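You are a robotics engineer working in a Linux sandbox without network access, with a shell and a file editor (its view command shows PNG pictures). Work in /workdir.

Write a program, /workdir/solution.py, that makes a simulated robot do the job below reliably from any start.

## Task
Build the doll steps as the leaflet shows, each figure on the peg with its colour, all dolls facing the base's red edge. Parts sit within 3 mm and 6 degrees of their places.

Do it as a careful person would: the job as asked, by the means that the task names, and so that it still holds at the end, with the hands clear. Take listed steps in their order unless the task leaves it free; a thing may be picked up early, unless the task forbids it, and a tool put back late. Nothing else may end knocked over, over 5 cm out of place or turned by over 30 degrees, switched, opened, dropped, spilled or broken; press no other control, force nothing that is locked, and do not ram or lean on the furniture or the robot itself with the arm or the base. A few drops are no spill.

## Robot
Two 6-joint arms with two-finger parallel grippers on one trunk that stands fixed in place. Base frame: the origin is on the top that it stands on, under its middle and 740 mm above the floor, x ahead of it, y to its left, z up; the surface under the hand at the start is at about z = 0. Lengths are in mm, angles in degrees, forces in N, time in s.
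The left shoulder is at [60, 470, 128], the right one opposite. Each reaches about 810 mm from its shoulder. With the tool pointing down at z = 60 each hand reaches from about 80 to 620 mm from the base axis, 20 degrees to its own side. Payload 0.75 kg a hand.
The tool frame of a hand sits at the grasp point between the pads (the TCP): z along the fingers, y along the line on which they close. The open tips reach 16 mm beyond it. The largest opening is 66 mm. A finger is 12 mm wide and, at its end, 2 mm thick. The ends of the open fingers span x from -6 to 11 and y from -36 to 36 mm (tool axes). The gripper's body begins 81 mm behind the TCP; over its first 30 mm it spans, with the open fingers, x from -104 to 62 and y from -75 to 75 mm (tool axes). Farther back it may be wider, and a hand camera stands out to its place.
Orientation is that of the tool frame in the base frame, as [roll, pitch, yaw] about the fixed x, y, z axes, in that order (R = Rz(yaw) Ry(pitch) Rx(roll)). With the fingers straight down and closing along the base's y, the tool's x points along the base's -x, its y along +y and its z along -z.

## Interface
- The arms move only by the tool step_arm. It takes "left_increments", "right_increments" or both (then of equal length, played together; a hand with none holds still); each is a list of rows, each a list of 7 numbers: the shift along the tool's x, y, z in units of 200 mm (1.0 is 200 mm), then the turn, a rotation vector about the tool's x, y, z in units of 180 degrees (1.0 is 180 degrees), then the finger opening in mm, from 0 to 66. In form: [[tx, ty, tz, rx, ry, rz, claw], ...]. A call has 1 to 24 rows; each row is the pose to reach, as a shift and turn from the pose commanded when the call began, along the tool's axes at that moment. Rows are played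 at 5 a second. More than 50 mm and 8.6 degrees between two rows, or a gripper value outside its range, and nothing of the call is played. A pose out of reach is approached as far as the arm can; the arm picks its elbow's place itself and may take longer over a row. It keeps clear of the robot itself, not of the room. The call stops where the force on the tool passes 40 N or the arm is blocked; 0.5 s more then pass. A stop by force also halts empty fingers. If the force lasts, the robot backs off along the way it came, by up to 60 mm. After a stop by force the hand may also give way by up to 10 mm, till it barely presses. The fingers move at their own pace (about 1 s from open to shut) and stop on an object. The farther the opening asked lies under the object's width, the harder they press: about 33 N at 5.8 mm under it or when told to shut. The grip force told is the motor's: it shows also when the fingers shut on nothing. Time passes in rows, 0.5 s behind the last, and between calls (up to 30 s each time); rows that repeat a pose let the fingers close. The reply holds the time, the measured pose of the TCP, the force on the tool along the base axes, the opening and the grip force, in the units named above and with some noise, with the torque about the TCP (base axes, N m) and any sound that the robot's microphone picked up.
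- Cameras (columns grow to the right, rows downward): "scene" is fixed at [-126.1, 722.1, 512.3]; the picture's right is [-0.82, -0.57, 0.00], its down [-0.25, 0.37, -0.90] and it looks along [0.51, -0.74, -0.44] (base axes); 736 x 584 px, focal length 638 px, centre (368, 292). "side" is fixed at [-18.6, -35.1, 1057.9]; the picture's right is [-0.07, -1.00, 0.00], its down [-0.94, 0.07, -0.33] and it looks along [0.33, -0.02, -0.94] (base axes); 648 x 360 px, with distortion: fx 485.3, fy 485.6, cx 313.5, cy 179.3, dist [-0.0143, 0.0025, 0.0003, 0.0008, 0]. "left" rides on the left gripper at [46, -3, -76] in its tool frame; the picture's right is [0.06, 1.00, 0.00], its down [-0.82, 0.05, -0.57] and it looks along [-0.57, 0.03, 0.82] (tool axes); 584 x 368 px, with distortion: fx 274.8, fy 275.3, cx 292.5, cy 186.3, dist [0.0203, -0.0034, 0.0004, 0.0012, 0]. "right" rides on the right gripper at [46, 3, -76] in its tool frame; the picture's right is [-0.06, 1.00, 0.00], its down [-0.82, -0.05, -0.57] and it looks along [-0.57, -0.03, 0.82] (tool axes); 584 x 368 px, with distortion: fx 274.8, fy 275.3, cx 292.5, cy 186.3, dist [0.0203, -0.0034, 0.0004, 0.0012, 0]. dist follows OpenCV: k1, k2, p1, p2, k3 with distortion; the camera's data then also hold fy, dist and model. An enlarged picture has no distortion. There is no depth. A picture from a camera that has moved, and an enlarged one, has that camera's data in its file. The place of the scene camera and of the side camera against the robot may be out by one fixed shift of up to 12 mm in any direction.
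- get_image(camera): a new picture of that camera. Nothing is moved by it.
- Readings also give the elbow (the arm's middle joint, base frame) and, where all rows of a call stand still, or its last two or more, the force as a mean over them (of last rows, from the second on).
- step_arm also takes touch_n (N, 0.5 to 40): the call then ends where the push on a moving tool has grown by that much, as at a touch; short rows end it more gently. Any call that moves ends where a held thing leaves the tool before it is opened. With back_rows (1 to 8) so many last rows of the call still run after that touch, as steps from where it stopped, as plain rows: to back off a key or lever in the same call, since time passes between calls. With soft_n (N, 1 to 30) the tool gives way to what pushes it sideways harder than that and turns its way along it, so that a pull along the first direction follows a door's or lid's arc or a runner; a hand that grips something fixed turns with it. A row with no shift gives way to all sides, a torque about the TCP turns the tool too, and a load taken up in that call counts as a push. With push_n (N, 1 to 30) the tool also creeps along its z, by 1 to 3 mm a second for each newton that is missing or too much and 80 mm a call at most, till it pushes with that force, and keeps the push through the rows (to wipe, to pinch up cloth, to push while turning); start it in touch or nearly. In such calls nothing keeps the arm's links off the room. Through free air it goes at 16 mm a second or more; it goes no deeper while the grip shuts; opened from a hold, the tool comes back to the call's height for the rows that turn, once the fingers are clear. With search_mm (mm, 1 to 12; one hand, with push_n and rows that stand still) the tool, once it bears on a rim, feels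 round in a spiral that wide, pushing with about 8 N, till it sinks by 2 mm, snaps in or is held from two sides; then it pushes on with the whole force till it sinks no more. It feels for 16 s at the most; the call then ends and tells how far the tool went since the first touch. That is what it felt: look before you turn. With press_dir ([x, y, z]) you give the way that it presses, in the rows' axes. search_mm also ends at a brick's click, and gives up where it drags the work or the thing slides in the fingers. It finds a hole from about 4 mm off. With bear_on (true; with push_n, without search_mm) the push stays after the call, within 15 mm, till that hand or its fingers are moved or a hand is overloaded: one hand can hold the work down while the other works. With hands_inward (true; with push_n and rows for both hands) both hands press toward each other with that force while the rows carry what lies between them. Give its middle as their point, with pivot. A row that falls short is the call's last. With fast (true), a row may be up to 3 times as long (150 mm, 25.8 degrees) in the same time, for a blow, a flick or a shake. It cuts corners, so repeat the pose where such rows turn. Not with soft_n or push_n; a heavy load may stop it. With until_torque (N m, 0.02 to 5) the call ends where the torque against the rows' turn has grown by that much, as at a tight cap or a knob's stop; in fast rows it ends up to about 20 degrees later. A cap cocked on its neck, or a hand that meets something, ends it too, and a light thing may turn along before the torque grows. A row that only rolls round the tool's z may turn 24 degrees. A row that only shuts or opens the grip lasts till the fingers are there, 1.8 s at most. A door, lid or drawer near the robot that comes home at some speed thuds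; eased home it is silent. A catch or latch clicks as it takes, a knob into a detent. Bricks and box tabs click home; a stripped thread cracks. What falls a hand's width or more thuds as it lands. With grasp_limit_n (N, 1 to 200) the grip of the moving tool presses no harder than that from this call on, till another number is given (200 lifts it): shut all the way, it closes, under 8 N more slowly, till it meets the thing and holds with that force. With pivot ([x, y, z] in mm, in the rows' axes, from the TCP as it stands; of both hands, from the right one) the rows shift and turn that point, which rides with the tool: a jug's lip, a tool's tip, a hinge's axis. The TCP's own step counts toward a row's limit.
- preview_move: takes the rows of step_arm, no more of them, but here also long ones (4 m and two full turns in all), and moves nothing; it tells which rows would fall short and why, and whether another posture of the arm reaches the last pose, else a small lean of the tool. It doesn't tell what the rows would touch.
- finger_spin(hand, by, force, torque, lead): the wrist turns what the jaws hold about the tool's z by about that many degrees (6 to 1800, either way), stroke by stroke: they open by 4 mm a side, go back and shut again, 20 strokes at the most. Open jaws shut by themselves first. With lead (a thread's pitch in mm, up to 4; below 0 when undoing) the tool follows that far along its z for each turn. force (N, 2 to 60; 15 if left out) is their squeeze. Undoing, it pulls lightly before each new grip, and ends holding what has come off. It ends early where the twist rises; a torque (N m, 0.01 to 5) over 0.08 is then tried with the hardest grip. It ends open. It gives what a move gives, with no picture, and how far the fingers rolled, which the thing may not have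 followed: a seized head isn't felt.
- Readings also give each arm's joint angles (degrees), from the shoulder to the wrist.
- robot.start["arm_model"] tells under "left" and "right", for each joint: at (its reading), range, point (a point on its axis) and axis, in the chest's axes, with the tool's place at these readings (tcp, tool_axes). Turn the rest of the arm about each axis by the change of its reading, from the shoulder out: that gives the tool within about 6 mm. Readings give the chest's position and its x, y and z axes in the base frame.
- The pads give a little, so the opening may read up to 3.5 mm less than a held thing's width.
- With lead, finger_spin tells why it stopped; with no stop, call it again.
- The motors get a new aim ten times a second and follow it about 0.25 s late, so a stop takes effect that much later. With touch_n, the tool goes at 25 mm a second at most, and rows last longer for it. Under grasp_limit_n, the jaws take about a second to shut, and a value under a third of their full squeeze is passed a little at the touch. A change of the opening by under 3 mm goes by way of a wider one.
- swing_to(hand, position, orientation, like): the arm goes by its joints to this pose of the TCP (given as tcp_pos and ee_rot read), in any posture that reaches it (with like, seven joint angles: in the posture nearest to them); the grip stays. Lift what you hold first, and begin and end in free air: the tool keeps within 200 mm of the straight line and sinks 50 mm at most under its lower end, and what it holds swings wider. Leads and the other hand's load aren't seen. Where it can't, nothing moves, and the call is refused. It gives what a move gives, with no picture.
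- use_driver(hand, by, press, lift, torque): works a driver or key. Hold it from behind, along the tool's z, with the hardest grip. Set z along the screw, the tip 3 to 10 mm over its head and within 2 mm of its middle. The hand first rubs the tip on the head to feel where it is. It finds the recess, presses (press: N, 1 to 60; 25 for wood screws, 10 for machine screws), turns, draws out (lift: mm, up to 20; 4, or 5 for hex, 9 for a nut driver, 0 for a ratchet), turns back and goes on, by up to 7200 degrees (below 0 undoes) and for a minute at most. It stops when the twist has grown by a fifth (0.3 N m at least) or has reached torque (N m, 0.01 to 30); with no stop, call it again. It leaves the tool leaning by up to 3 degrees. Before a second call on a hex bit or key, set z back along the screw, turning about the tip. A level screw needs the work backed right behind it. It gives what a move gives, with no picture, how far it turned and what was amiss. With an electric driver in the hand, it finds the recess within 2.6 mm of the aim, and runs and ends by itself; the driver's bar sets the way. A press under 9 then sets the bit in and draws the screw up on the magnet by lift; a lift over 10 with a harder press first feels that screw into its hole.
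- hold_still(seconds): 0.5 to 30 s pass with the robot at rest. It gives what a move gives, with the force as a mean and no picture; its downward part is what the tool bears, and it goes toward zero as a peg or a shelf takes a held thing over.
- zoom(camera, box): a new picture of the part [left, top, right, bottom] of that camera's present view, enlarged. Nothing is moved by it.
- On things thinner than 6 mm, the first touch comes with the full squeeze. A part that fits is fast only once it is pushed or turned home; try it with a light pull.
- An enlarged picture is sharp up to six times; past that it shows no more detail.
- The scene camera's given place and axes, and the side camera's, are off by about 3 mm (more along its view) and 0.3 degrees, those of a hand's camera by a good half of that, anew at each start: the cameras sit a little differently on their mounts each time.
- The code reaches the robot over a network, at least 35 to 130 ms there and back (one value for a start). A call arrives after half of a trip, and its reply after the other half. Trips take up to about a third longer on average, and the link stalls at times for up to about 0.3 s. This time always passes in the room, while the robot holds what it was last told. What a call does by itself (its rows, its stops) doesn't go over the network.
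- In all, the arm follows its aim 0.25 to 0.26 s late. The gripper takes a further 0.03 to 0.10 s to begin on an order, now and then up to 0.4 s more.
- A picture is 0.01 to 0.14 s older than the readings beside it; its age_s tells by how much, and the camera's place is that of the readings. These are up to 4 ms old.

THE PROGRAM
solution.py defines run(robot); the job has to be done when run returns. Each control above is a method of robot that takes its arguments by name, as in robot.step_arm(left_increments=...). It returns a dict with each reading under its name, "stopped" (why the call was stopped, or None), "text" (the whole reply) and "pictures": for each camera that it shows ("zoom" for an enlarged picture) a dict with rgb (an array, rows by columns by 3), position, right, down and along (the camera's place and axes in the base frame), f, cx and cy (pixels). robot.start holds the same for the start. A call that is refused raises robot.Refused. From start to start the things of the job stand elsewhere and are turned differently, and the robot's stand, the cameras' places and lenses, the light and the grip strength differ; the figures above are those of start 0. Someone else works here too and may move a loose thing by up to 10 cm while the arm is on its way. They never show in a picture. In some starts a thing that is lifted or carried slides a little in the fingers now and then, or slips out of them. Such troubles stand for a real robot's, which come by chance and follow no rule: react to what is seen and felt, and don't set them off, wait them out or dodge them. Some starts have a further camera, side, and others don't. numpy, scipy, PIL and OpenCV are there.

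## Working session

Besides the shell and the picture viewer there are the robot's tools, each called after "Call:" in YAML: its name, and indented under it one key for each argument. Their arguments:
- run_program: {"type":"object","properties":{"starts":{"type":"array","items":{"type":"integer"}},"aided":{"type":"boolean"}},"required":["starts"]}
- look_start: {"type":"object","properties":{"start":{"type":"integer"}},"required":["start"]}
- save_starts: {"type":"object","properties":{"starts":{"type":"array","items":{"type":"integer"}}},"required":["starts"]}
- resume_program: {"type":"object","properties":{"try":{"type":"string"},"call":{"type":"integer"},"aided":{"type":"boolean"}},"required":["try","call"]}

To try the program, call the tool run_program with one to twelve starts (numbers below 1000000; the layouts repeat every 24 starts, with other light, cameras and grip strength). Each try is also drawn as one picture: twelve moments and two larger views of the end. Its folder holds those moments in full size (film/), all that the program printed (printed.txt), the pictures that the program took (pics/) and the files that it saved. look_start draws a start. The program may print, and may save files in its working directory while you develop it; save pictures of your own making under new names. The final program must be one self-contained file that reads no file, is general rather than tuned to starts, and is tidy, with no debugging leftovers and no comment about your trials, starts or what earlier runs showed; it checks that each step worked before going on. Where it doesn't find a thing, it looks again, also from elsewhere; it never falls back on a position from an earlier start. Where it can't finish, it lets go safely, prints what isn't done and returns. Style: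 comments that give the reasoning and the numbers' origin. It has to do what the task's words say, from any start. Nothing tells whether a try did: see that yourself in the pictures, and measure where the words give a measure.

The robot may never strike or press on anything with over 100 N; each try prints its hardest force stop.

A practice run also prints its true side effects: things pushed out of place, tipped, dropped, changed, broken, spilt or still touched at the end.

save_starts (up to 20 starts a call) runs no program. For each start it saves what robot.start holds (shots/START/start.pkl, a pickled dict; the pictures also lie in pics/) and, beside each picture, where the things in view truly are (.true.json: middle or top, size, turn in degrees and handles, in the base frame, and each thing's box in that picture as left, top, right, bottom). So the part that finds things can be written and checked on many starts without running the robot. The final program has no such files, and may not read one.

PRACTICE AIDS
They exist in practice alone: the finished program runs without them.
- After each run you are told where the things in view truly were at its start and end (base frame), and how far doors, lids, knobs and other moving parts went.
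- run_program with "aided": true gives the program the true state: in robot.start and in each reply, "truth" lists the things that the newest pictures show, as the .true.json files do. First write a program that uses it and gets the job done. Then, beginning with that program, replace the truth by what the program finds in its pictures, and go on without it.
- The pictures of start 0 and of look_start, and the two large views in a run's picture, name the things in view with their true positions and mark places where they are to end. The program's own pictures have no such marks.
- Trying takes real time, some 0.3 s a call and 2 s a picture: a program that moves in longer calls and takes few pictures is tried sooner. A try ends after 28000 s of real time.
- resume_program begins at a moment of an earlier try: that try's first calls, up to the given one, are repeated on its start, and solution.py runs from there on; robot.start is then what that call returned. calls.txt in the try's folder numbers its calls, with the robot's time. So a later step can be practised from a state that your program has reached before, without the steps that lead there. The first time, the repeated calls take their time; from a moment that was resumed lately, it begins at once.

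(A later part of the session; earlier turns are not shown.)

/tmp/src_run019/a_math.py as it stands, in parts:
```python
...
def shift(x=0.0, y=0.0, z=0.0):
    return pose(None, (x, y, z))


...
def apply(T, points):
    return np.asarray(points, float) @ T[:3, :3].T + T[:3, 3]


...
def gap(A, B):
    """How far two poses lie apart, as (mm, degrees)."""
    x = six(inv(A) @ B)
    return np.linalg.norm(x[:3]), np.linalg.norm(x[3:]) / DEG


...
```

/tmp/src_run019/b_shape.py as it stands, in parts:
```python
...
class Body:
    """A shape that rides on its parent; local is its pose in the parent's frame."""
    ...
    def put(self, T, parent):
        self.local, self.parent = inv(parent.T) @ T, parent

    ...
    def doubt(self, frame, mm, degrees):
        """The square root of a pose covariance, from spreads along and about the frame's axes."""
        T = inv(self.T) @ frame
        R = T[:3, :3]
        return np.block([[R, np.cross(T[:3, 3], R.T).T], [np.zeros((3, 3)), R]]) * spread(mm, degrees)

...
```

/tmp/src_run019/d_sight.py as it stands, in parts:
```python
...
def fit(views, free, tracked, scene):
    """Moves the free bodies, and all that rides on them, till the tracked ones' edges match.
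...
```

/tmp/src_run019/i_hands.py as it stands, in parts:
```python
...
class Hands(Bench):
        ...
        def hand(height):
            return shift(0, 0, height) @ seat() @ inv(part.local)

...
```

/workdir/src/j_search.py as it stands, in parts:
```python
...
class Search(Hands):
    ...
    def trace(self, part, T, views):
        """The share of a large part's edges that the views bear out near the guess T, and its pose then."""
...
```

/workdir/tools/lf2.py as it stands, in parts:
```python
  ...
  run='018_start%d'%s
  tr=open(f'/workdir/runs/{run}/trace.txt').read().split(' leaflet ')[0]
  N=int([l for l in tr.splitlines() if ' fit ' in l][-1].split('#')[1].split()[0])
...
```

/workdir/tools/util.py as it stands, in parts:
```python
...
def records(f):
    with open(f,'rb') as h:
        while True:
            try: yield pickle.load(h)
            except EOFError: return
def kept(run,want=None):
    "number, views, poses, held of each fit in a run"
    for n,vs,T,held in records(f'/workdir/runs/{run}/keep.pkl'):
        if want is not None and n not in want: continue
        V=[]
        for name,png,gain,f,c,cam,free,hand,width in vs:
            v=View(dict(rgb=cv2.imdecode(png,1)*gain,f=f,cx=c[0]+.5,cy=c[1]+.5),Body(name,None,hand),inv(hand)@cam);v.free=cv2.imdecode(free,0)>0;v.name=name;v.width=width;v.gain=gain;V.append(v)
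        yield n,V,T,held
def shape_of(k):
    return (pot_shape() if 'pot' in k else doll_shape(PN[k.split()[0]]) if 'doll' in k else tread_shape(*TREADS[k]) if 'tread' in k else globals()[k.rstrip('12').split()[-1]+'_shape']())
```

```bash
cd /workdir; cat src/d_sight.py src/e_parts.py; cat tools/build.py
```

```text
from b_shape import *


class View:
    """One picture. mount is the camera's pose on the hand, a Body, that carries it."""

    def __init__(self, picture, hand, mount):
        self.rgb = np.asarray(picture["rgb"], np.float32)
        self.f, self.c = picture["f"], np.array([picture["cx"], picture["cy"]]) - 0.5
        self.size = np.array(self.rgb.shape[1::-1])
        self.hand, self.mount = hand, mount
        self.free, self.gain = np.ones(self.rgb.shape[:2], bool), np.ones(3)

    def brighten(self, gain):
        self.rgb, self.gain = self.rgb * gain, self.gain * gain

    @property
    def camera(self):
        return self.hand.T @ self.mount

    def hide(self, points):
        """Leaves the outline of these points (camera frame) out of every search."""
        outline = np.clip(self.project(points), -5000, 5000)
        mask = self.free.astype(np.uint8)
        cv2.fillConvexPoly(mask, cv2.convexHull(np.rint(outline).astype(np.int32)), 0)
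        self.free = mask > 0

    def project(self, X):
        """Points in the camera's frame to pixels."""
        return self.f * X[..., :2] / np.maximum(X[..., 2:], 1e-6) + self.c

    def rays(self, pixels):
        xy = (pixels - self.c) / self.f
        return unit(np.concatenate([xy, np.ones_like(xy[..., :1])], -1))

    def usable(self, pixels):
        at = np.rint(np.clip(pixels, 0, self.size - 1)).astype(int)
        return np.all((pixels > 1) & (pixels < self.size - 2), -1) & self.free[at[..., 1], at[..., 0]]

    def sample(self, pixels):
        return cv2.remap(self.rgb, pixels.astype(np.float32), None, cv2.INTER_LINEAR,
                         borderMode=cv2.BORDER_REPLICATE)


def chroma(rgb):
    """Colour without brightness: red against green, and yellow against blue."""
    r, g, b = rgb[..., 0], rgb[..., 1], rgb[..., 2]
    return np.stack([r - g, (r + g - 2 * b) / 1.732], -1) / (np.maximum(np.maximum(r, g), b) + 20)[..., None]


COLOURS = np.zeros((20, 3)) + 128
COLOURS[WOOD:] = [(180, 122, 85), (232, 182, 116), (150, 150, 150), (180, 40, 33), (42, 108, 58), (245, 192, 28),
                  (210, 92, 20), (225, 218, 215), (236, 106, 166), (43, 72, 172), (100, 50, 148), (50, 43, 41),
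                  (188, 202, 226), (230, 180, 140), (150, 95, 55), (200, 155, 90), *[(50, 43, 41)] * 3]
TINT = chroma(COLOURS)


def likeness(view, rgb, paint, floor, width):
    """From floor to 1, whether a colour can be that paint. Gloss pales a paint but keeps its hue."""
    # A channel at the top of the camera's range may truly be as bright as the paint would have it.
    clipped = rgb > 245 * view.gain
    light = np.where(clipped, 10, rgb / COLOURS[paint]).min(1, keepdims=True)
    seen, tint = chroma(np.maximum(rgb, clipped * light * COLOURS[paint])), TINT[paint]
    strength = np.clip(np.sum(seen * tint, -1) / (np.sum(tint * tint, -1) + 1e-9), 0.6, 1.2)
    miss = np.sum((seen - strength[..., None] * tint) ** 2, -1)
    return np.where((paint == NOTHING) | (paint >= HEAD), 0.8, floor + (1 - floor) * np.exp(-miss / (2 * width ** 2)))


def visible_edges(view, body, scene, spacing):
    """The body's edge points that should show in the view, about spacing pixels apart.

    Gives the points (body frame), their pixels, the edge's normal in the picture, and the
    paints behind and ahead along that normal.
    """
    camera = view.camera
    to_camera = inv(camera) @ body.T
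    points, along = body.shape.edges(inv(to_camera)[:3, 3])
    X = apply(to_camera, points)
    pixels = view.project(X)
    run = view.project(X + 0.1 * along @ to_camera[:3, :3].T) - pixels
    # The golden ratio thins the points evenly, however long an edge looks.
    keep = (np.arange(len(X)) * 0.618034 % 1 < np.linalg.norm(run, axis=1) * 10 / spacing)
    low, high = body.shape.vague
    keep &= (X[:, 2] > 15) & view.usable(pixels) & ((points[:, 2] <= low) | (points[:, 2] >= high))
    points, pixels, depth = points[keep], pixels[keep], np.linalg.norm(X[keep], axis=1)
    normal = unit(run[keep][:, ::-1] * [1, -1])
    # Four rays across the edge: it has to be in front, part two different surfaces, and
    # have no other edge within two pixels that would blur into it.
    across = pixels + np.array([-1.4, -0.3, 0.3, 1.4])[:, None, None] * normal
    t, paint, face = cast(scene, camera[:3, 3], view.rays(across.reshape(-1, 2)) @ camera[:3, :3].T)
    t, paint, face = np.minimum(t, 1e4).reshape(4, -1), paint.reshape(4, -1), face.reshape(4, -1, 3)

    def alike(a, b, step):
        smooth = (np.sum(face[a] * face[b], 1) > 0.75) & (abs(t[a] - t[b]) < step * depth / view.f)
        return (paint[a] == paint[b]) & (smooth | (paint[a] == NOTHING))

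    good = abs(np.minimum(t[1], t[2]) - depth) < 0.5 + 4 * depth / view.f
    good &= ~alike(1, 2, 8) & alike(0, 1, 20) & alike(2, 3, 20)
    return points[good], pixels[good], normal[good], paint[1, good], paint[2, good]


def edge_peaks(view, shape, pixels, normal, behind, ahead, reach):
    """For each edge point, the weight of a real edge at each half pixel along its normal."""
    offsets = np.arange(-2 * reach - 12, 2 * reach + 13) / 2
    line = pixels[:, None] + offsets[:, None] * normal[:, None]
    sideways = (normal[:, ::-1] * [1, -1])[:, None]
    # The mean of five parallel lines quiets the grain of the felt and of the camera.
    rgb = sum(view.sample(line + k * sideways) for k in (-2.4, -1.2, 0, 1.2, 2.4)) / 5
    change = np.linalg.norm(rgb[:, 12:-8] - rgb[:, 8:-12], axis=2)
    top = (change[:, 1:-1] > change[:, :-2]) & (change[:, 1:-1] >= change[:, 2:])
    i, j = np.nonzero(top & view.usable(line[:, 11:-11]))
    j = j + 1
    low, mid, high = change[i, j - 1], change[i, j], change[i, j + 1]
    where = j + 0.5 * (low - high) / (low - 2 * mid + high)

    def beside(steps):
        return rgb[i, np.clip(j + 10 + steps, 0, len(offsets) - 1)]

    contrast = mid / (np.linalg.norm(beside(-4) + beside(4), axis=1) / 2 + 40)
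    weight = contrast ** 3 / (contrast ** 3 + 0.15 ** 3)
    # At its very outline a glossy thing mirrors the room, so its paint may show only farther in.
    # The round figures also take on the colours of what they stand on.
    leeway = (0.1, 0.13) if shape.boxes else (0.25, 0.2)
    for sign, paint in ((-1, behind[i]), (1, ahead[i])):
        near, far = (likeness(view, beside(steps * sign), paint, *leeway) for steps in (4, 12))
        weight *= np.maximum(near, 0.8 * far)
    # Where a line crosses many edges, finding one of them says little.
    weight /= np.maximum(np.bincount(i, weight, len(pixels)) / (1 + reach / 15), 1)[i]
    table = np.zeros((2,) + change.shape)
    table[0, i, j], table[1, i, j] = weight, weight * (where / 2 - reach - 1)
    return table


def best_match(table, J, start, sigma, tries, rng):
    """The change of the unknowns (in units of their spread) that lays the edges on the peaks.

    J gives each edge point's shift in pixels per unit. From several random guesses, each
    point is drawn to the peaks near it, with "near" narrowing from round to round.
    """
    count, width = table.shape[1:]
    rows, reach = np.arange(count), (width - 1) / 4
    x = np.vstack([np.zeros(len(start)), rng.normal(size=(tries - 1, len(start))) - start])
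    outer = (J[:, :, None] * J[:, None, :]).reshape(count, -1)
    for blur in sigma:
        mass, moment = gaussian_filter1d(table, 2 * blur, axis=2, mode="constant") * (5 * blur)
        # Neighbouring points share their errors (light, blur), so each counts for less.
        trust = 1 / (4 * blur * blur)
        for _ in range(3):
            moved = x @ J.T
            at = np.clip(np.rint(2 * (moved + reach)).astype(int), 0, width - 1)
            near = mass[rows, at] * (abs(moved) < reach + 1)
            weight = trust * near / (near + 0.15)
            target = moment[rows, at] / (mass[rows, at] + 1e-9)
            H = (weight @ outer).reshape(-1, len(start), len(start)) + np.eye(len(start))
            x = np.linalg.solve(H, ((weight * target) @ J - start)[..., None])[..., 0]
        score = np.log1p(near / 0.15).sum(1) - np.sum((x + start) ** 2, 1)
        order = np.argsort(-score)[:max(6, len(x) // 2)]
        x, H, near = x[order], H[order], near[order]
    return x[0], H[0], near[0]


class Fit:
    """How well the pictures bore the model out: for each body, seen is the number of its edge
    points that should show and support the share of them found."""

    def __init__(self, tracked, owner, near, state, root, covariance):
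        self.seen = {b: int(np.sum(owner == k)) for k, b in enumerate(tracked)}
        self.support = {b: np.sum(near[owner == k] > 0.15) / max(self.seen[b], 1) for k, b in enumerate(tracked)}
        self.found = np.sum(near > 0.15) / (len(near) + 10)
        self.score = np.log1p(near / 0.15).sum() - state @ state
        self.change = (root @ state).reshape(-1, 6)
        self.covariance = root @ covariance @ root.T

    def shows(self, body, share, points=20):
        return self.seen.get(body, 0) >= points and self.support[body] >= share


def fit(views, free, tracked, scene):
    """Moves the free bodies, and all that rides on them, till the tracked ones' edges match.

    free gives each body's doubt(); the hands that carry the cameras may be among them.
    The scene holds whatever can hide an edge.
    """
    rng = np.random.default_rng(0)
    start = [b.local for b in free]
    root = block_diag(*free.values())
    root = root[:, root.any(0)]
    state = np.zeros(root.shape[1])
    for stage in range(4):
        found, rows, owner = [], [], []
        for view in views:
            camera = view.camera
            for k, body in enumerate(tracked):
                if not in_sight(view, body):
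                    continue
                points, pixels, normal, *paints = visible_edges(view, body, scene, 6 if stage else 9)
                if not len(points):
                    continue
                X = apply(inv(camera) @ body.T, points)
                pull = np.c_[normal, -np.sum(normal * X[:, :2], 1) / X[:, 2]] * view.f / X[:, 2:]
                J = np.zeros((len(X), len(root)))
                for n, node in enumerate(free):
                    sign = body.rides_on(node) - view.hand.rides_on(node)
                    if sign:
                        to_node = inv(node.T) @ camera
                        g = pull @ to_node[:3, :3].T
                        J[:, 6 * n:6 * n + 6] = sign * np.c_[g, np.cross(apply(to_node, X), g)]
                found.append((view, body.shape, pixels, normal, *paints))
                rows.append(J @ root)
                owner += [k] * len(X)
        near, H = np.zeros(0), np.eye(len(state))
        if not found:
            break
        J = np.vstack(rows)
        doubt = np.percentile(np.linalg.norm(J, axis=1), 85)
        reach = int(np.clip(2.5 * doubt, 5, 70)) if stage == 0 else (int(np.clip(doubt, 5, 9)), 4, 3)[stage - 1]
        table = np.concatenate([edge_peaks(*f, reach) for f in found], 1)
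        blurs = [b for b in (12, 7, 4, 2.4, 1.4, 0.8) if b <= max(reach / 3, 0.8)]
        step, H, near = best_match(table, J, state, blurs, (48, 1, 1, 1)[stage], rng)
        state += step
        for body, local, change in zip(free, start, (root @ state).reshape(-1, 6)):
            body.local = local @ small(change)
    return Fit(tracked, np.array(owner, int), near, state, root, np.linalg.inv(H))


def in_sight(view, body):
    X = apply(inv(view.camera) @ body.T, body.shape.centre)
    margin = body.shape.radius * 1.6
    return np.all((X[:2] > -view.c / view.f * X[2] - margin)
                  & (X[:2] < (view.size - view.c) / view.f * X[2] + margin))
from d_sight import *

# --------------------------------------------------------------------------------------
# The kit, as measured in enlarged pictures. Each part's frame has its origin in the middle
# of its underside, x to the right as one faces the steps, y to the back and z up.
# --------------------------------------------------------------------------------------
TRAY_TOP, BASE_TOP, GROOVE_FLOOR, SIDE_X = 18.0, 20.0, 12.0, 112.0
STEP_TOPS, STEP_YS, TREAD_TOP, PEG_Y, ARCH_Y = (35.0, 71.0, 107.0), (-54.0, 0.0, 54.0), 8.0, -6.0, 16.5
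# A doll's head is a ball, with hair beyond HAIRLINE from the nose, and spots (azimuth, height, radius).
HEAD_Z, HEAD_RADIUS, HAIRLINE = 50.0, 9.6, 68.5 * DEG
SPOTS = ((-23.3, 50.9, 1.15), (23.3, 50.9, 1.15), (0, 53.9, 0.8), (0, 46.1, 1.1))
TREADS = {"green tread": (GREEN, {YELLOW: -84, BLUE: -28, PINK: 28, WHITE: 84}),
          "yellow tread": (YELLOW, {PURPLE: -66, GREEN: 0, ORANGE: 66}),
          "red tread": (RED, {RED: -66, GREY: 0, BLACK: 66})}

FIGURES = {"blue": BLUE, "purple": PURPLE, "pink": PINK, "orange": ORANGE, "yellow": YELLOW, "grey": GREY,
           "green": GREEN, "white": WHITE, "red": RED, "black": BLACK}
# Where the tray's racks hold the parts, in the tray's frame.
RACKS = {"first side": (185, 92, 18), "second side": (240, 92, 18), "green tread": (-295, 66, 27),
         "yellow tread": (-295, -102, 27), "red tread": (-295, -18, 27), "arch": (-295, 145.3, 29)}


def tray_shape():
    s = Shape().box(WOOD, (-429, 429), (-142, 178.5), (0, TRAY_TOP - 0.5))
    s.box(FELT, (-423.7, 423.7), (-136.7, 173.2), (TRAY_TOP - 1, TRAY_TOP))
    for k in (-1, 1):
        for x in (185, 240):
            s.box(WOOD, (x + 5 * k, x + 13 * k), (42, 142), (TRAY_TOP, TRAY_TOP + 9))
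        for y in (66, -18, -102):
            s.box(WOOD, (-295 + 66 * k, -295 + 74 * k), (y - 21, y + 19), (TRAY_TOP, TRAY_TOP + 9))
        s.box(WOOD, (-295 + 100 * k, -295 + 124 * k), (133.3, 157.3), (TRAY_TOP, TRAY_TOP + 11))
    return s.done()


def base_shape():
    s = Shape().box(RED, (-128, 128), (-93, -82.7), (0, BASE_TOP))
    s.box(WOOD, (-128, 128), (-82.7, -81.6), (0, BASE_TOP)).box(WOOD, (-128, 128), (81.6, 93), (0, BASE_TOP))
    s.box(WOOD, (-107, 107), (-81.6, 81.6), (0, BASE_TOP))
    for k in (-1, 1):
        s.box(WOOD, (107 * k, 117 * k), (-81.6, 81.6), (0, GROOVE_FLOOR))
        s.box(WOOD, (117 * k, 128 * k), (-81.6, 81.6), (0, BASE_TOP))
    return s.done()


def side_shape():
    s = Shape()
    for y, top in zip(STEP_YS, STEP_TOPS):
        s.box(PALE, (-4.5, 4.5), (y - 27, y + 27), (0, top))
        s.lathe(0, y + PEG_Y, [(top, 3, PALE), (top + 9, 3, PALE), (top + 12, 1.7, PALE)])
    return s.done()


def tread_shape(paint, discs):
    top = TREAD_TOP
    s = Shape().box(paint, (-124, 124), (-26, 26), (0, top))
    for colour, x in discs.items():
        s.disc(WHITE, x, PEG_Y, top, top + 0.02, 19.5).disc(colour, x, PEG_Y, top + 0.02, top + 0.04, 18)
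        s.lathe(x, PEG_Y, [(top, 4, PEG), (top + 5.5, 4, PEG), (top + 8, 2.8, PEG)])
    for x in (-SIDE_X, SIDE_X):
        for y in (PEG_Y, ARCH_Y) if paint == RED else (PEG_Y,):
            s.disc(HOLE, x, y, top, top + 0.02, 3.5)
    return s.done()


def doll_shape(paint):
    hem = {YELLOW: RED, WHITE: RED, ORANGE: GREEN, PINK: GREEN}.get(paint, YELLOW)
    body = [(0, 14.6, paint), (1.5, 15, hem), (5.5, 15, paint), (10, 14.9, paint), (15, 13.9, paint),
            (20, 12.7, paint), (28, 9, paint), (30, 8.7, paint), (35, 10.3, paint), (40, 9, paint)]
    head = [(HEAD_Z + 9.8 * np.sin(a), 9.8 * np.cos(a), HEAD) for a in np.array([-62, -40, -14, 14, 42, 66, 88]) * DEG]
    if paint in (RED, BLACK):
        head[4:] = [(56.3, 7.4, YELLOW), (59, 7.9, YELLOW), (69, 0.9, YELLOW)]
    # The arms, which the model lacks, hide the outline from the waist to the shoulders.
    return Shape().lathe(0, 0, body + head).done(vague=(25, 41))


def pot_shape():
    # The collar of leaves is lobed, so its outline says nothing, and the belly and the coconut show through.
    return Shape().lathe(0, 0, [
        (0, 12, GREY), (6, 14.6, GREY), (12, 16.7, RED), (16.1, 17, GREY), (19, 16.4, GREY), (26, 12.4, LEAF),
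        (29.5, 8, LEAF), (33.5, 11.7, LEAF), (33.5, 9.5, LEAF), (40, 12, LEAF), (46, 13, LEAF),
        (46, 9.4, BROWN), (51, 7.9, BROWN), (60, 1.1, BROWN)]).done(vague=(27, 49))


def arch_line(angle):
    """The middle of the arch's band, which is half an ellipse."""
    return np.array([SIDE_X * np.cos(angle), 0, 29.5 + 64 * np.sin(angle)])


def arch_shape():
    s = Shape()
    for x in (-SIDE_X, SIDE_X):
        s.box(ORANGE, (x - 10.5, x + 10.5), (-6.5, 6.5), (0, 10))
        s.box(ORANGE, (x - 9, x + 9), (-4, 4), (10, 29.5))
        s.lathe(x, 0, [(-7, 2, PALE), (-5, 3, PALE), (0, 3, PALE)])
    line = [arch_line(a) for a in np.linspace(0, np.pi, 25)]
    for p, q in zip(line, line[1:]):
        half = np.linalg.norm(q - p) / 2 + 0.3
        s.box(ORANGE, (-9, 9), (-4, 4), (-half, half), pose(rot_y(np.arctan2(*(q - p)[::2])), (p + q) / 2))
    return s.done()


def leaflet_shape():
    """An A3 sheet on a board."""
    return Shape().box(WHITE, (-210, 210), (0, 1), (0, 297)).done()


def slab_shape(xs, ys, top):
    return Shape().box(WOOD, xs, ys, (0, top)).done()


def room_shape():
    """The table, the wall behind it, the camera pole and the arms' own feet, in the base frame."""
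    s = Shape().box(WOOD, (-100, 900), (-660, 660), (-40, 0)).box(WHITE, (715, 900), (-900, 900), (0, 1000))
    s.disc(BLACK, 0, 0, 0, 1000, 55)
    for y in (-470, 470):
        s.disc(BLACK, 60, y, 0, 16, 105).disc(BLACK, 60, y, 16, 170, 58)
    return s.done()
"build.py [dev]: joins src/*.py into solution.py"
import sys,glob,re,ast
dev='dev' in sys.argv
DOC=open('/workdir/src/_doc.txt').read()
out=[]
for f in sorted(glob.glob('/workdir/src/[a-z]_*.py')):
    s=open(f).read()
    s=re.sub(r'^from [a-z]_\w+ import \*\n','',s,flags=re.M)
    if not dev:
        drop=set()
        for n in ast.walk(ast.parse(s)):
            if isinstance(n,ast.Expr) and 'TRACE' in (getattr(n.value,'id',None),getattr(getattr(n.value,'func',None),'id',None)):
                drop|=set(range(n.lineno-1,n.end_lineno))
        s=''.join(l for i,l in enumerate(s.splitlines(True)) if i not in drop and not l.startswith('import sys; TRACE'))
    out.append(s.strip('\n')+'\n')
s='\n\n'.join(out)
if dev: s="import sys\nsys.path[:0]=['/workdir/tools','/workdir/src']\nimport dev\n"+s+"\nrun=dev.wrap_run(run)\n"
else:
    s=DOC+s
    assert 'TRACE' not in s
compile(s,'solution.py','exec')
open('/workdir/solution.py','w').write(s)
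print(len(s.splitlines()),'lines; long:',sum(len(l)>120 for l in s.splitlines()))
```

```bash
cd /workdir; ls runs | tail -15; cat tools/dev.py; cat tools/tr.py; cat tools/show.py; cat tools/util.py
```

```text
018_start13
018_start17
018_start21
018_start3
018_start8
019_start48
019_start49
019_start52
019_start53
019_start54
019_start57
019_start58
019_start64
019_start66
019_start71
"development hooks: trace log and annotated pictures"
from util import *
import builtins
T0=time.time();N=[0];W=[None];KEEP=[]
def fmt(a):
    if isinstance(a,np.ndarray): return np.array2string(a,precision=2,suppress_small=True,max_line_width=200)
    if isinstance(a,float): return '%.2f'%a
    return str(a)
class Stop(BaseException): pass
BAD=[0];LIMIT=[5400,14]
def wrap_run(run):
    def go(robot):
        try: run(robot)
        except Stop: print('STOPPED by the development cap')
        print('cpu %.0f s, real %.0f s'%(time.process_time(),time.time()-T0))
    return go
def trace(tag,*a):
    BAD[0]+=tag=='TROUBLE'
    if time.time()-T0>LIMIT[0] or BAD[0]>LIMIT[1]: raise Stop
    if tag=='widened' and a[0]==a[1]: return
    if tag=='job': W[0]=a[0];return
    if tag=='play':
        with open('plays.pkl','ab') as f: pickle.dump((a[0].name,np.array(a[1]),a[0].q,a[0].force,a[0].way,a[0].held is not None),f)
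        if np.max(abs(a[0].q-a[0].aim))<2.5*DEG and 'short' not in a[2]['text']: return
        tag,a='SHORT',[a[0].name,(a[0].q-a[0].aim)/DEG,a[0].q/DEG,a[2]['text'][:420].replace('\n',' | ')]
    if tag=='fit':
        views,r=a;N[0]+=1;os.makedirs('fits',exist_ok=True)
        ims=[overlay(v,list(r.seen),1,3,[b for b in W[0].things if b not in r.seen]) for v in views]
        cv2.imwrite('fits/%04d.jpg'%N[0],np.vstack(ims),[1,90])
        with open('keep.pkl','ab') as f: pickle.dump((N[0],[(v.arm.name,cv2.imencode('.png',np.clip(v.rgb/v.gain,0,255).round().astype('uint8'))[1],v.gain,v.f,v.c,v.camera,cv2.imencode('.png',v.free.astype('uint8'))[1],v.hand.T,v.arm.width) for v in views],{b.name:b.T for b in W[0].things},[x.held.name for x in W[0].arms if x.held]),f)
        a=['#%d'%N[0],''.join(v.arm.name[0] for v in views),'%.2f'%r.found]+['%s:%d/%.2f'%(b.name.replace(' ','_'),r.seen[b],r.support[b]) for b in r.seen if r.seen[b]>5]
    with open('trace.txt','a') as f: f.write('%4d %s %s\n'%(time.time()-T0,tag,' '.join(fmt(x) for x in a)))
"tr.py run from to [skip tags]: a compact trace"
import sys,re
r=sys.argv[1];r=r.replace('_','_start') if 'start' not in r else r
a,b=int(sys.argv[2]),int(sys.argv[3]);skip=set(sys.argv[4:])
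only=[s[1:] for s in skip if s[0]=='+']
for l in open(f'/workdir/runs/{r}/trace.txt'):
    w=l.split()
    if not w[0].isdigit(): continue
    if a<=int(w[0])<=b and (w[1] in only if only else w[1] not in skip):
        l=re.sub(r'np\.float64\((.{1,4})[^)]*\)',r'\1',l);l=re.sub(r'\[ +','[',l);l=re.sub(r' +',' ',l)
        l=l.replace('_tread','T').replace('_doll','D').replace('first_side','S1').replace('second_side','S2').replace('/0.','/.')
        print(l.strip()[:200])
"show.py cols scale run:n,n,n ..."
import sys;sys.path.insert(0,'/workdir/tools')
from util import *
ims=[];lab=[];sc=float(sys.argv[2])
for a in sys.argv[3:]:
    r,ns=a.split(':');r=r.replace('_','_start') if 'start' not in r else r
    for n in ns.split(','):
        I=cv2.imread(f'/workdir/runs/{r}/fits/{int(n):04d}.jpg')
        for k in range(0,len(I),372): ims.append(cv2.resize(I[k:k+372],None,fx=sc,fy=sc,interpolation=cv2.INTER_AREA));lab.append(r.replace('start','')+' #'+n)
sheet(ims,int(sys.argv[1]),labels=lab)
import sys,pickle,json,glob,time,os;sys.path[:0]=['/workdir/src','/workdir/tools']
from f_find import *
np.set_printoptions(precision=2,suppress=True,linewidth=220)
def bgr(v): return np.ascontiguousarray(np.clip(v.rgb if hasattr(v,'rgb') else v,0,255).astype('uint8')[...,::-1])
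def overlay(view,bodies,sc=2,spacing=3,others=(),mask=False):
    I=bgr(view)
    if mask: I[~view.free]=I[~view.free]//2+np.uint8([60,0,60])
    I=cv2.resize(I,None,fx=sc,fy=sc,interpolation=cv2.INTER_CUBIC)
    for b in bodies:
        if not in_sight(view,b): continue
        px=visible_edges(view,b,list(bodies)+list(others),spacing)[1]
        for u in px: cv2.circle(I,tuple(np.rint(((u+.5)*sc-.5)*4).astype(int)),int(1.5*sc),(255,255,0),-1,cv2.LINE_AA,2)
    return I
def sheet(ims,cols,out='/workdir/view/a.png',labels=None):
    h=max(i.shape[0] for i in ims);w=max(i.shape[1] for i in ims);M=np.zeros(((len(ims)+cols-1)//cols*h,cols*w,3),'uint8')
    for k,i in enumerate(ims):
        i=i.copy()
        if labels is not None: cv2.putText(i,str(labels[k]),(3,13),0,0.45,(0,255,255),1)
        M[k//cols*h:k//cols*h+i.shape[0],k%cols*w:k%cols*w+i.shape[1]]=i
    cv2.imwrite(out,M)
def truth_of(n):
    T={}
    for f in glob.glob(f'/workdir/shots/{n%24}/pics/*.true.json'):
        for t in json.load(open(f))['things']: T[t['name'],tuple(t['centre'])]=t
    return list(T.values())
def startno(): return int(os.getcwd().split('start')[-1].split('_')[0])
PN=dict(red=RED,green=GREEN,yellow=YELLOW,orange=ORANGE,white=WHITE,pink=PINK,blue=BLUE,purple=PURPLE,black=BLACK)
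def true_bodies(n):
    "tray and dict of bodies from the saved truth (development only)"
    B={};k=0
    for t in truth_of(n):
        x,y,z=t['centre'];T=flat(x,y,t['foot_top_z'][0],t['yaw']*DEG);nm=t['name']
        if nm=='grooved base': B['base']=Body('base',base_shape(),T)
        elif nm=='stepped side': k+=1;B['side%d'%k]=Body('side%d'%k,side_shape(),T)
        elif nm in TREADS: B[nm]=Body(nm,tread_shape(*TREADS[nm]),T)
        elif 'doll' in nm or 'pot' in nm:
            sh=pot_shape() if 'pot' in nm else doll_shape(PN[nm.split()[0]])
            B[nm]=Body(nm,sh,T);B[nm].truth=t
    a=B['green tread'].T[:2,3];b=(B['side1'].T[:2,3]+B['side2'].T[:2,3])/2
    yaw=np.arctan2(*(b-a)[::-1])-np.arctan2(92-66,212.5+295);K=flat(*a,0,yaw)@shift(295,-66,0)
    tray=Body('tray',tray_shape(),K)
    B['arch']=Body('arch',arch_shape(),K@shift(-295,145.3,29))
    for b in B.values(): b.put(b.T,tray)
    return tray,B
def records(f):
    with open(f,'rb') as h:
        while True:
            try: yield pickle.load(h)
            except EOFError: return
def kept(run,want=None):
    "number, views, poses, held of each fit in a run"
    for n,vs,T,held in records(f'/workdir/runs/{run}/keep.pkl'):
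        if want is not None and n not in want: continue
        V=[]
        for name,png,gain,f,c,cam,free,hand,width in vs:
            v=View(dict(rgb=cv2.imdecode(png,1)*gain,f=f,cx=c[0]+.5,cy=c[1]+.5),Body(name,None,hand),inv(hand)@cam);v.free=cv2.imdecode(free,0)>0;v.name=name;v.width=width;v.gain=gain;V.append(v)
        yield n,V,T,held
def shape_of(k):
    return (pot_shape() if 'pot' in k else doll_shape(PN[k.split()[0]]) if 'doll' in k else tread_shape(*TREADS[k]) if 'tread' in k else globals()[k.rstrip('12').split()[-1]+'_shape']())
```

```bash
cd /workdir; python3 tools/tr.py 019_58 640 700 | cut -c1-220 | head -90
```

```text
640 SHORT right [-0.36 1.81 0.48 0.77 -0.47 -3.34] [79.76 26.74 80.38 -11.47 50.92 22.11] time: 307.1 | left_tcp_pos: [267.3, 431.0, 270.5] | left_ee_rot: [-179.8, 0.1, 180.0] | left_contact_force: [-
640 line right [-0.54 -1.16 -2.19] [-0.2 -0.08 0.48 0.8 -0.41 -3.48] [0.6 6.7 -1.5]
640 face right 45 [30, 260, 0.75]
643 SHORT right [-1.25 2.21 -0.92 2.02 -0.48 -5.12] [70.5 5.08 97.67 -13.95 50.9 28.02] time: 309.0 | left_tcp_pos: [267.3, 431.0, 270.5] | left_ee_rot: [-179.8, 0.1, 180.0] | left_contact_force: [-0.
644 fit #83 r 0.86 tray:190/.76 S1:10/.50 greenT:62/.95 yellowT:29/1.00 arch:70/.81 base:243/.97
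644 base [307.12 28.64 18. ] -29.04
644 check first side [293.67 -95.59 -12. 0. 0. -60.03] 0.00
644 take first side right [0. 15. 55. -115.23 115.23 22.4 ] 0.00
650 fit #84 r 0.77 tray:217/.82 S1:114/.68 S2:84/.82 base:25/1.00
652 line right [1.11 -0.21 0.41] [-0.05 0.11 -0.23 -0.15 0.16 0.12] [0.5 0.6 1.6]
652 settle 0 [1.13 -0.18] 0.40
653 line right [-1.15 0.98 -0.87] [0.16 0.05 0.09 0.02 -0.1 0.05] [0.5 0.7 2.7]
654 fit #85 r 0.78 tray:115/.79 S1:161/.83 S2:54/.76
654 settle 0 [-0.7 1.28] -2.00
656 settle 1 [0.2 0.02] -0.40
656 at grasp [0. -0.03 0.42 0.19 -0.19 -0.24]
659 width 8.30
663 line right [0.06 0.13 -1.81] [0.06 0.17 0.11 -0.21 -0.19 0.43] [-0.1 1.4 -2.9]
665 fit #86 r 0.71 tray:193/.85 S1:52/.08 S2:98/.83
665 fit #87 r 0.69 tray:194/.85 S1:90/.29 S2:97/.81
665 fit #88 r 0.70 tray:193/.87 S1:94/.30 S2:97/.81
673 face left -60 [50, 210, 1.0]
673 detour left 22 3
687 fit #89 rl 0.53 tray:113/.65 S1:263/.22 base:409/.71
688 fit #90 rl 0.61 tray:111/.72 S1:175/.32 base:316/.74
689 fit #91 rl 0.55 tray:114/.69 S1:262/.24 base:410/.72
689 err first side [-1.47 0.76 32.09 -0.25 -0.13 0.25]
689 TROUBLE first side the first side does not show as it should
```

```bash
cd /workdir; python3 tools/show.py 3 1 019_58:85,88,89,91; python3 tools/tr.py 019_58 689 1100 SHORT line settle | cut -c1-200 | head -120
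```

```text
689 fit #91 rl 0.55 tray:114/.69 S1:262/.24 base:410/.72
689 err first side [-1.47 0.76 32.09 -0.25 -0.13 0.25]
689 TROUBLE first side the first side does not show as it should
708 aside first side [420.36 -142.98 18. ] -88.66 1.00
715 face left -45 [62, 210, 1.0]
724 widened 0.47 0.53
724 fit #92 rl 0.53 tray:504/.45 S1:218/.25 S2:204/.71 base:182/.91
725 fit #93 rl 0.58 tray:439/.52 S1:217/.33 S2:203/.71 base:182/.91
726 fit #94 rl 0.53 tray:504/.46 S1:223/.24 S2:204/.71 base:181/.91
726 err first side [0.04 -1.62 29.29 -0.01 -0.7 -0.53]
743 face right -75 [0, 260, 1.0]
749 fit #95 r 0.85 tray:224/.85 S2:102/.87 base:6/.67 S1:109/.90
749 check first side [291.93 -95.87 -11.93 0. 0. -59.67] 0.00
749 take first side right [0. 15. 55. -115.23 115.23 22.4 ] 0.00
755 fit #96 r 0.82 tray:210/.85 S2:72/.89 base:45/.84 S1:138/.78
763 fit #97 r 0.77 tray:115/.73 S2:58/.74 S1:167/.84
764 at grasp [-0.4 0.21 -0.59 -0.12 -0.19 -0.39]
769 width 8.30
775 fit #98 r 0.81 tray:190/.87 S2:93/.78 S1:80/.79
775 detour left 22 3
797 face left -60 [50, 210, 1.0]
797 detour left 22 3
811 widened 0.65 0.81
811 fit #99 rl 0.81 tray:111/.76 arch:6/.00 base:379/.88 S1:248/.78
811 err first side [-1.21 -2.46 26.99 -0.21 -0.01 0.53]
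817 fit #100 rl 0.82 tray:126/.87 arch:22/.00 base:348/.86 S1:266/.84
817 err first side [1.04 0.63 14.88 -0.28 -0.22 -0.49]
828 fit #101 rl 0.80 tray:122/.84 arch:16/.00 base:276/.88 S1:266/.78
828 err first side [-1.38 1.93 13.53 0.7 0.53 0.16]
839 fit #102 rl 0.79 tray:122/.88 arch:17/.00 base:277/.89 S1:269/.72
839 err first side [-1.13 0.6 13.66 0.25 1.25 0.11]
851 entered [-0.64 1.1 5.08 0.4 0.15 -0.1 ] [-0.9 -3.4 2.3]
859 fit #103 rl 0.74 tray:125/.87 arch:19/.00 base:276/.88 S1:211/.60
859 fit #104 rl 0.76 tray:123/.85 arch:18/.00 base:277/.87 S1:214/.65
860 fit #105 rl 0.75 tray:123/.85 arch:19/.00 base:276/.86 S1:215/.65
860 err first side [0.84 3.41 3.83 3.05 -0.65 -0.6 ]
860 BLOCKED
873 fit #106 rl 0.75 tray:120/.79 arch:23/.00 base:278/.87 S1:272/.70
873 err first side [-0.75 -0.55 11.68 0.42 0.46 0.21]
878 fit #107 rl 0.79 tray:122/.85 arch:21/.00 base:299/.88 S1:253/.75
878 err first side [-1.15 1.2 14.38 0.98 0.72 0.35]
894 fit #108 rl 0.80 tray:122/.91 arch:23/.00 base:279/.88 S1:264/.77
894 err first side [0.39 0.01 11.95 0.53 -0.3 0.01]
899 entered [0.38 -1.1 3.13 -0.16 -0.51 -0.16] [-1.3 -3.2 -1.3]
905 fit #109 rl 0.78 tray:123/.85 arch:31/.00 base:283/.88 S1:201/.77
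905 err first side [0.65 0.46 -0.18 0.21 -0.37 -0.34]
915 fit #110 lr 0.82 tray:126/.66 S2:16/.62 greenT:31/.87 redT:34/.97 arch:32/.84 base:196/.92 S1:211/.83
915 check first side [0.23 0.94 0.16 0.52 -0.02 -0.05] 0.00
915 check second side [97.7 -142.8 -11.66 0. 0. -59.97] 0.00
915 take second side right [0. 15. 55. -115.23 115.23 22.4 ] 0.00
922 fit #111 r 0.83 tray:263/.88 S2:126/.81
927 fit #112 r 0.87 tray:175/.91 S2:158/.89
928 at grasp [0.46 0.02 -0.04 -0.31 -0.06 -0.01]
930 width 8.30
936 fit #113 r 0.69 tray:276/.84 S2:61/.11
936 fit #114 r 0.71 tray:277/.85 S2:53/.11
937 fit #115 r 0.68 tray:275/.85 S2:75/.13
944 TROUBLE second side the right arm stopped in row 3 (right hand): the held thing left the tool; the commanded pose is now the measured one
957 face right -75 [0, 260, 1.0]
962 fit #116 r 0.64 tray:216/.82 S2:120/.37
962 fit #117 r 0.70 tray:218/.86 S2:117/.48
963 fit #118 r 0.71 tray:216/.87 S2:117/.46
963 face right -75 [0, 290, 0.83]
966 fit #119 r 0.65 tray:332/.67
967 face right 15 [30, 290, 0.83]
972 fit #120 r 0.73 tray:283/.65 base:127/.97
973 found second side [512.66 -180.66 77.5 ] 0.00 0.46 0.25
973 guess [501.79 -183.65 79.85] [-0.07 0.07 1. ] 182 0.21
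973 guess [318.3 -72.95 44.06] [0.98 -0.08 -0.17] 59 0.07
973 guess [367.52 -45.77 53.63] [-0.98 0.02 0.18] 84 0.14
973 guess [304.63 -63.14 41.53] [-0.95 0.24 -0.18] 47 0.09
973 guess [326.12 -6.87 54.14] [0.98 0.02 -0.18] 80 0.11
973 guess [363.01 -59.68 58.46] [0.98 -0.09 0.16] 97 0.20
973 guess [352.89 -56.24 50.8 ] [0.99 -0.07 -0.08] 81 0.06
973 guess [294.98 -73.49 58.11] [-0.98 0.08 0.16] 34 0.15
973 guess [304.48 -70.53 49.4 ] [0.94 0.01 -0.35] 70 0.09
973 guess [353.07 4.63 53.45] [-0.99 -0.12 -0.06] 82 0.06
973 guess [299.8 -34.33 98.78] [0.02 -0.01 1. ] 66 0.21
973 guess [355.25 -54.47 93.06] [0.02 -0.01 1. ] 88 0.17
973 face left -60 [45, 350, 0.91]
980 fit #121 l 0.59 tray:225/.62
981 found second side [353.46 -60.17 46.28] 90.11 0.24 0.19
981 face right 120 [30, 350, 0.91]
987 fit #122 r 0.62 tray:257/.42 greenT:73/.62 yellowT:54/.54 redT:50/.74 arch:13/.69 base:152/.93 S1:28/.79
988 found second side [412.06 -187.72 86.5 ] 0.00 0.66 1.08
988 guess [419.44 -189.78 77.89] [0.15 0. 0.99] 371 0.82
988 guess [514.76 -190.92 78.09] [-0.14 -0.01 0.99] 330 0.23
989 guess [468.37 -190.08 33.16] [-0.83 0.18 -0.53] 356 0.14
989 guess [467.34 -195.97 48.46] [0.87 0.45 0.21] 327 0.11
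989 guess [452.89 -169.11 82.43] [0.05 0.03 1. ] 355 0.11
989 guess [510.34 -161.99 69.42] [-0.87 -0.11 0.47] 337 0.06
989 guess [325.72 -10.86 34.64] [0.98 0.05 -0.17] 71 0.39
989 guess [328.82 -31.89 42.82] [1. 0.03 0.06] 139 0.12
990 guess [483.96 -195.86 40.82] [-0.91 -0.11 -0.39] 315 0.08
990 guess [310.65 -28.57 91.04] [-0.06 0.03 1. ] 168 0.13
990 guess [528.12 -272.63 72.79] [-0.01 0.01 1. ] 163 0.07
990 guess [476.86 -153.44 24.55] [0.98 -0.21 -0.03] 349 0.14
990 face right 90 [15, 260, 1.0]
996 fit #123 r 0.87 tray:255/.84 greenT:76/.89 yellowT:47/.81 redT:35/.83 arch:33/.70 base:144/.94 S1:15/1.00 S2:116/.96
996 check second side [96.1 -144.16 -10.6 -4.31 -7.71 -59.55] 0.00
996 take second side right [0. 15. 55. -115.23 115.23 22.4 ] 0.00
1002 fit #124 r 0.71 tray:229/.74 S2:129/.72
1007 fit #125 r 0.83 tray:187/.87 S2:155/.84
1007 at grasp [0.82 0.37 1.2 -0.11 0.06 -0.18]
1012 width 8.60
1018 fit #126 r 0.66 tray:251/.84 S2:84/.18
1019 fit #127 r 0.68 tray:237/.88 S2:86/.21
1019 fit #128 r 0.66 tray:251/.85 S2:83/.17
1033 face left 0 [50, 210, 1.0]
1034 detour left 22 4
1056 fit #129 rl 0.52 tray:427/.65 base:284/.51 S2:224/.30
1057 fit #130 rl 0.50 tray:428/.64 base:282/.51 S2:234/.26
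1058 fit #131 rl 0.52 tray:428/.65 base:283/.51 S2:226/.30
1058 err second side [0.56 2.54 41.14 1.05 -0.29 -0.33]
1058 TROUBLE second side the second side does not show as it should
1073 aside second side [420.95 -197.39 18. ] -88.56 1.00
1078 face left -45 [62, 210, 1.0]
1088 fit #132 rl 0.44 tray:752/.53 base:16/1.00 S2:240/.12
1089 fit #133 rl 0.44 tray:744/.51 base:17/.88 S2:238/.22
1090 fit #134 rl 0.42 tray:737/.52 base:17/.88 S2:239/.11
```

View /workdir/view/a.png

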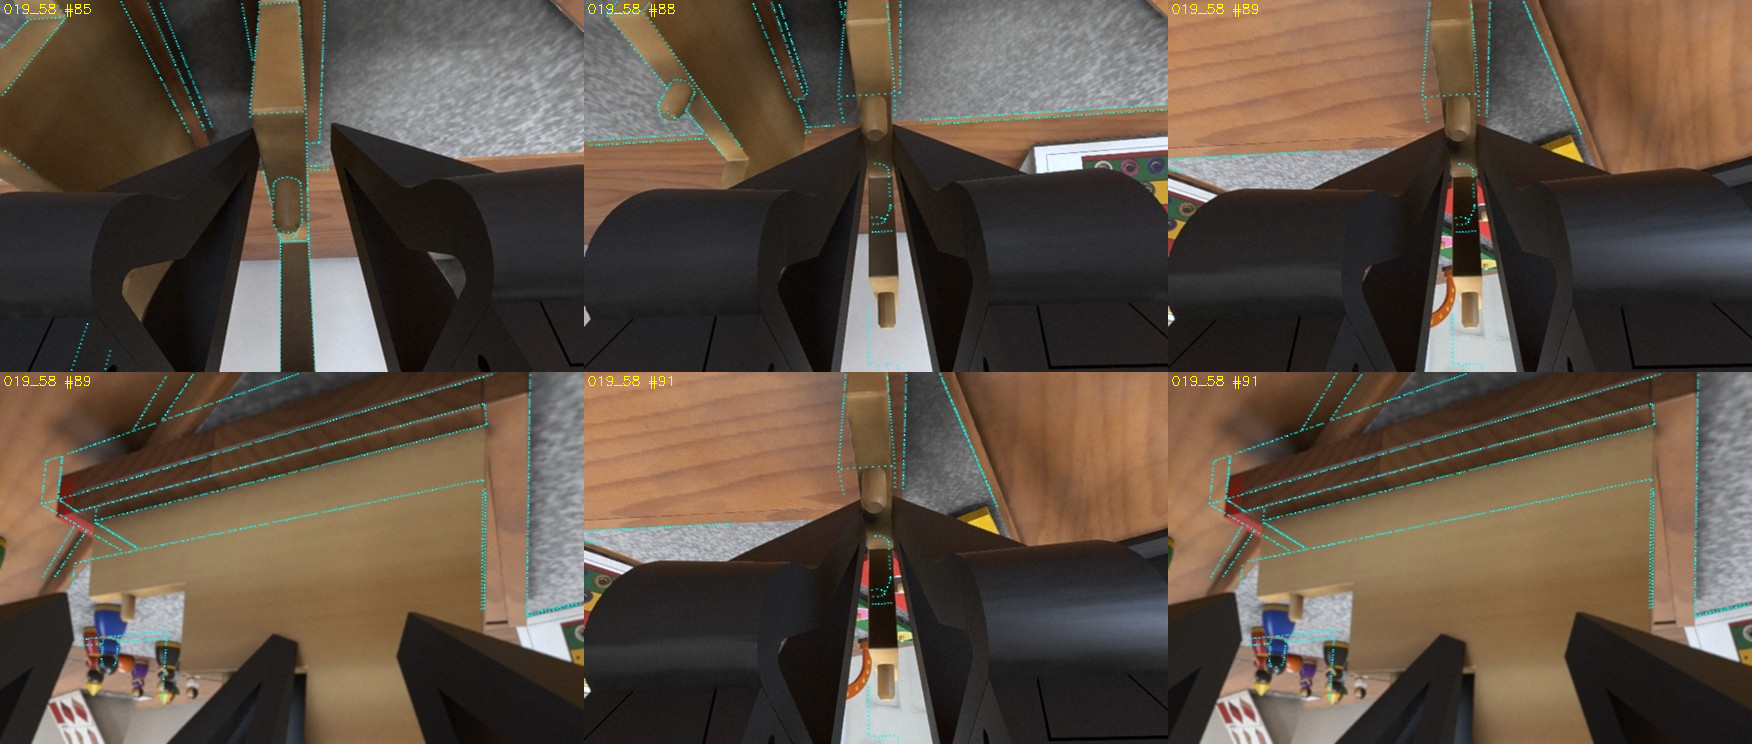

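```bash
cd /workdir/tools; cat > rt.py <<'EOF'
from util import *
import re
def retrace(views,part,hand,scene,drops=(0,10,20)):
    start,tries=part.local,[]
    fall=hand.T[2,:3]*[-1,0,-1]
    for drop in drops:
        part.local=shift(*drop*fall)@start
        for mm,deg in (((5,1,5),(4,12,3)),((1.5,.7,1.5),(1.5,2,1))):
            r=fit(views,{part:part.doubt(hand.T,mm,deg)},[part],scene)
        tries.append((r.seen[part]*(r.support[part]-0.35),r.seen[part],r.support[part],part.local))
    part.local=start
    return tries
SH={}
for run in sys.argv[1:]:
    want={}
    low=[]
    for l in open(f'/workdir/runs/{run}/trace.txt'):
        w=l.split()
        if len(w)>2 and w[1]=='fit': want[int(w[2][1:])]={x.split(':')[0].replace('_',' '):tuple(map(float,x.split(':')[1].split('/'))) for x in w[5:]}
    last=-9
    for n,vs,T,held in records(f'/workdir/runs/{run}/keep.pkl'):
        if not held or held[0]=='base': continue
        s=want[n].get(held[0],(0,0))
        if s[0]>=20 and s[1]>=(0.45 if 'doll' in held[0] or 'pot' in held[0] else .6): continue
        if n-last<=2: continue
        last=n;low.append(n)
    for n,V,T,held in kept(run,set(low)):
        B={}
        for k,t in T.items():
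            if k not in SH: SH[k]=shape_of(k)
            B[k]=Body(k,SH[k],t)
        p=B[held[0]];hand=V[0].hand
        if np.linalg.norm(hand.T[:3,3]-apply(p.T,p.shape.centre))>100: continue
        p.put(p.T,hand)
        t0=time.time();tr=retrace(V,p,hand,list(B.values()))
        print(run,n,len(V),held[0],want[n].get(held[0]),'|',' | '.join('%d/%.2f %s'%(s,u,np.round(apply(L,p.shape.centre)-apply(p.local,p.shape.centre)).astype(int))+' %.0f°'%gap(L,p.local)[1] for _,s,u,L in tr),'%.1fs'%(time.time()-t0),flush=True)
EOF
python3 rt.py 019_start58 019_start52 019_start48 019_start49 2>&1 | cut -c1-200
```

```text
019_start58 86 1 first side (52.0, 0.08) | 98/0.38 [ 5  0 11] 14° | 76/0.38 [ 4  0 14] 10° | 90/0.93 [ 8  0 20] 2° 0.1s
019_start58 89 2 first side (263.0, 0.22) | 265/0.37 [ 6  0 17] 2° | 216/0.50 [ 9 -1 18] 5° | 290/0.56 [ 8  1 20] 2° 0.4s
019_start58 92 2 first side (218.0, 0.25) | 212/0.40 [ -6  -1 -12] 2° | 306/0.75 [ 9  0 20] 1° | 306/0.75 [ 9  0 20] 1° 0.4s
019_start58 113 1 second side (61.0, 0.11) | 77/0.22 [-8  0  6] 6° | 54/0.17 [-1  1 11] 3° | 90/0.44 [ 8 -1 21] 3° 0.1s
019_start58 126 1 second side (84.0, 0.18) | 90/0.29 [-4  0  0] 13° | 109/0.50 [ 8  0 22] 10° | 95/0.79 [11  0 24] 1° 0.1s
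019_start58 129 2 second side (224.0, 0.3) | 232/0.24 [ 0  0 -4] 2° | 294/0.22 [ 5  0 12] 3° | 316/0.66 [13  0 30] 2° 0.4s
019_start58 132 2 second side (240.0, 0.12) | 194/0.23 [ 2  0 -6] 9° | 268/0.26 [11  2 14] 8° | 337/0.65 [14  2 29] 9° 0.4s
019_start52 100 2 second side (272.0, 0.58) | 272/0.57 [0 0 0] 0° | 266/0.72 [ 0  0 -3] 2° | 219/0.24 [14 -1 32] 3° 0.4s
019_start52 106 2 second side (250.0, 0.58) | 253/0.57 [0 0 0] 0° | 241/0.71 [ 0  0 -5] 3° | 215/0.25 [14  1 29] 7° 0.4s
019_start52 373 1 white doll (91.0, 0.3) | 100/0.88 [5 0 3] 1° | 106/0.63 [5 0 5] 3° | 55/0.24 [-30   0  14] 28° 0.1s
019_start52 461 1 orange doll (93.0, 0.3) | 96/0.90 [6 0 3] 1° | 96/0.89 [6 0 3] 1° | 54/0.30 [-29   0  14] 26° 0.1s
```

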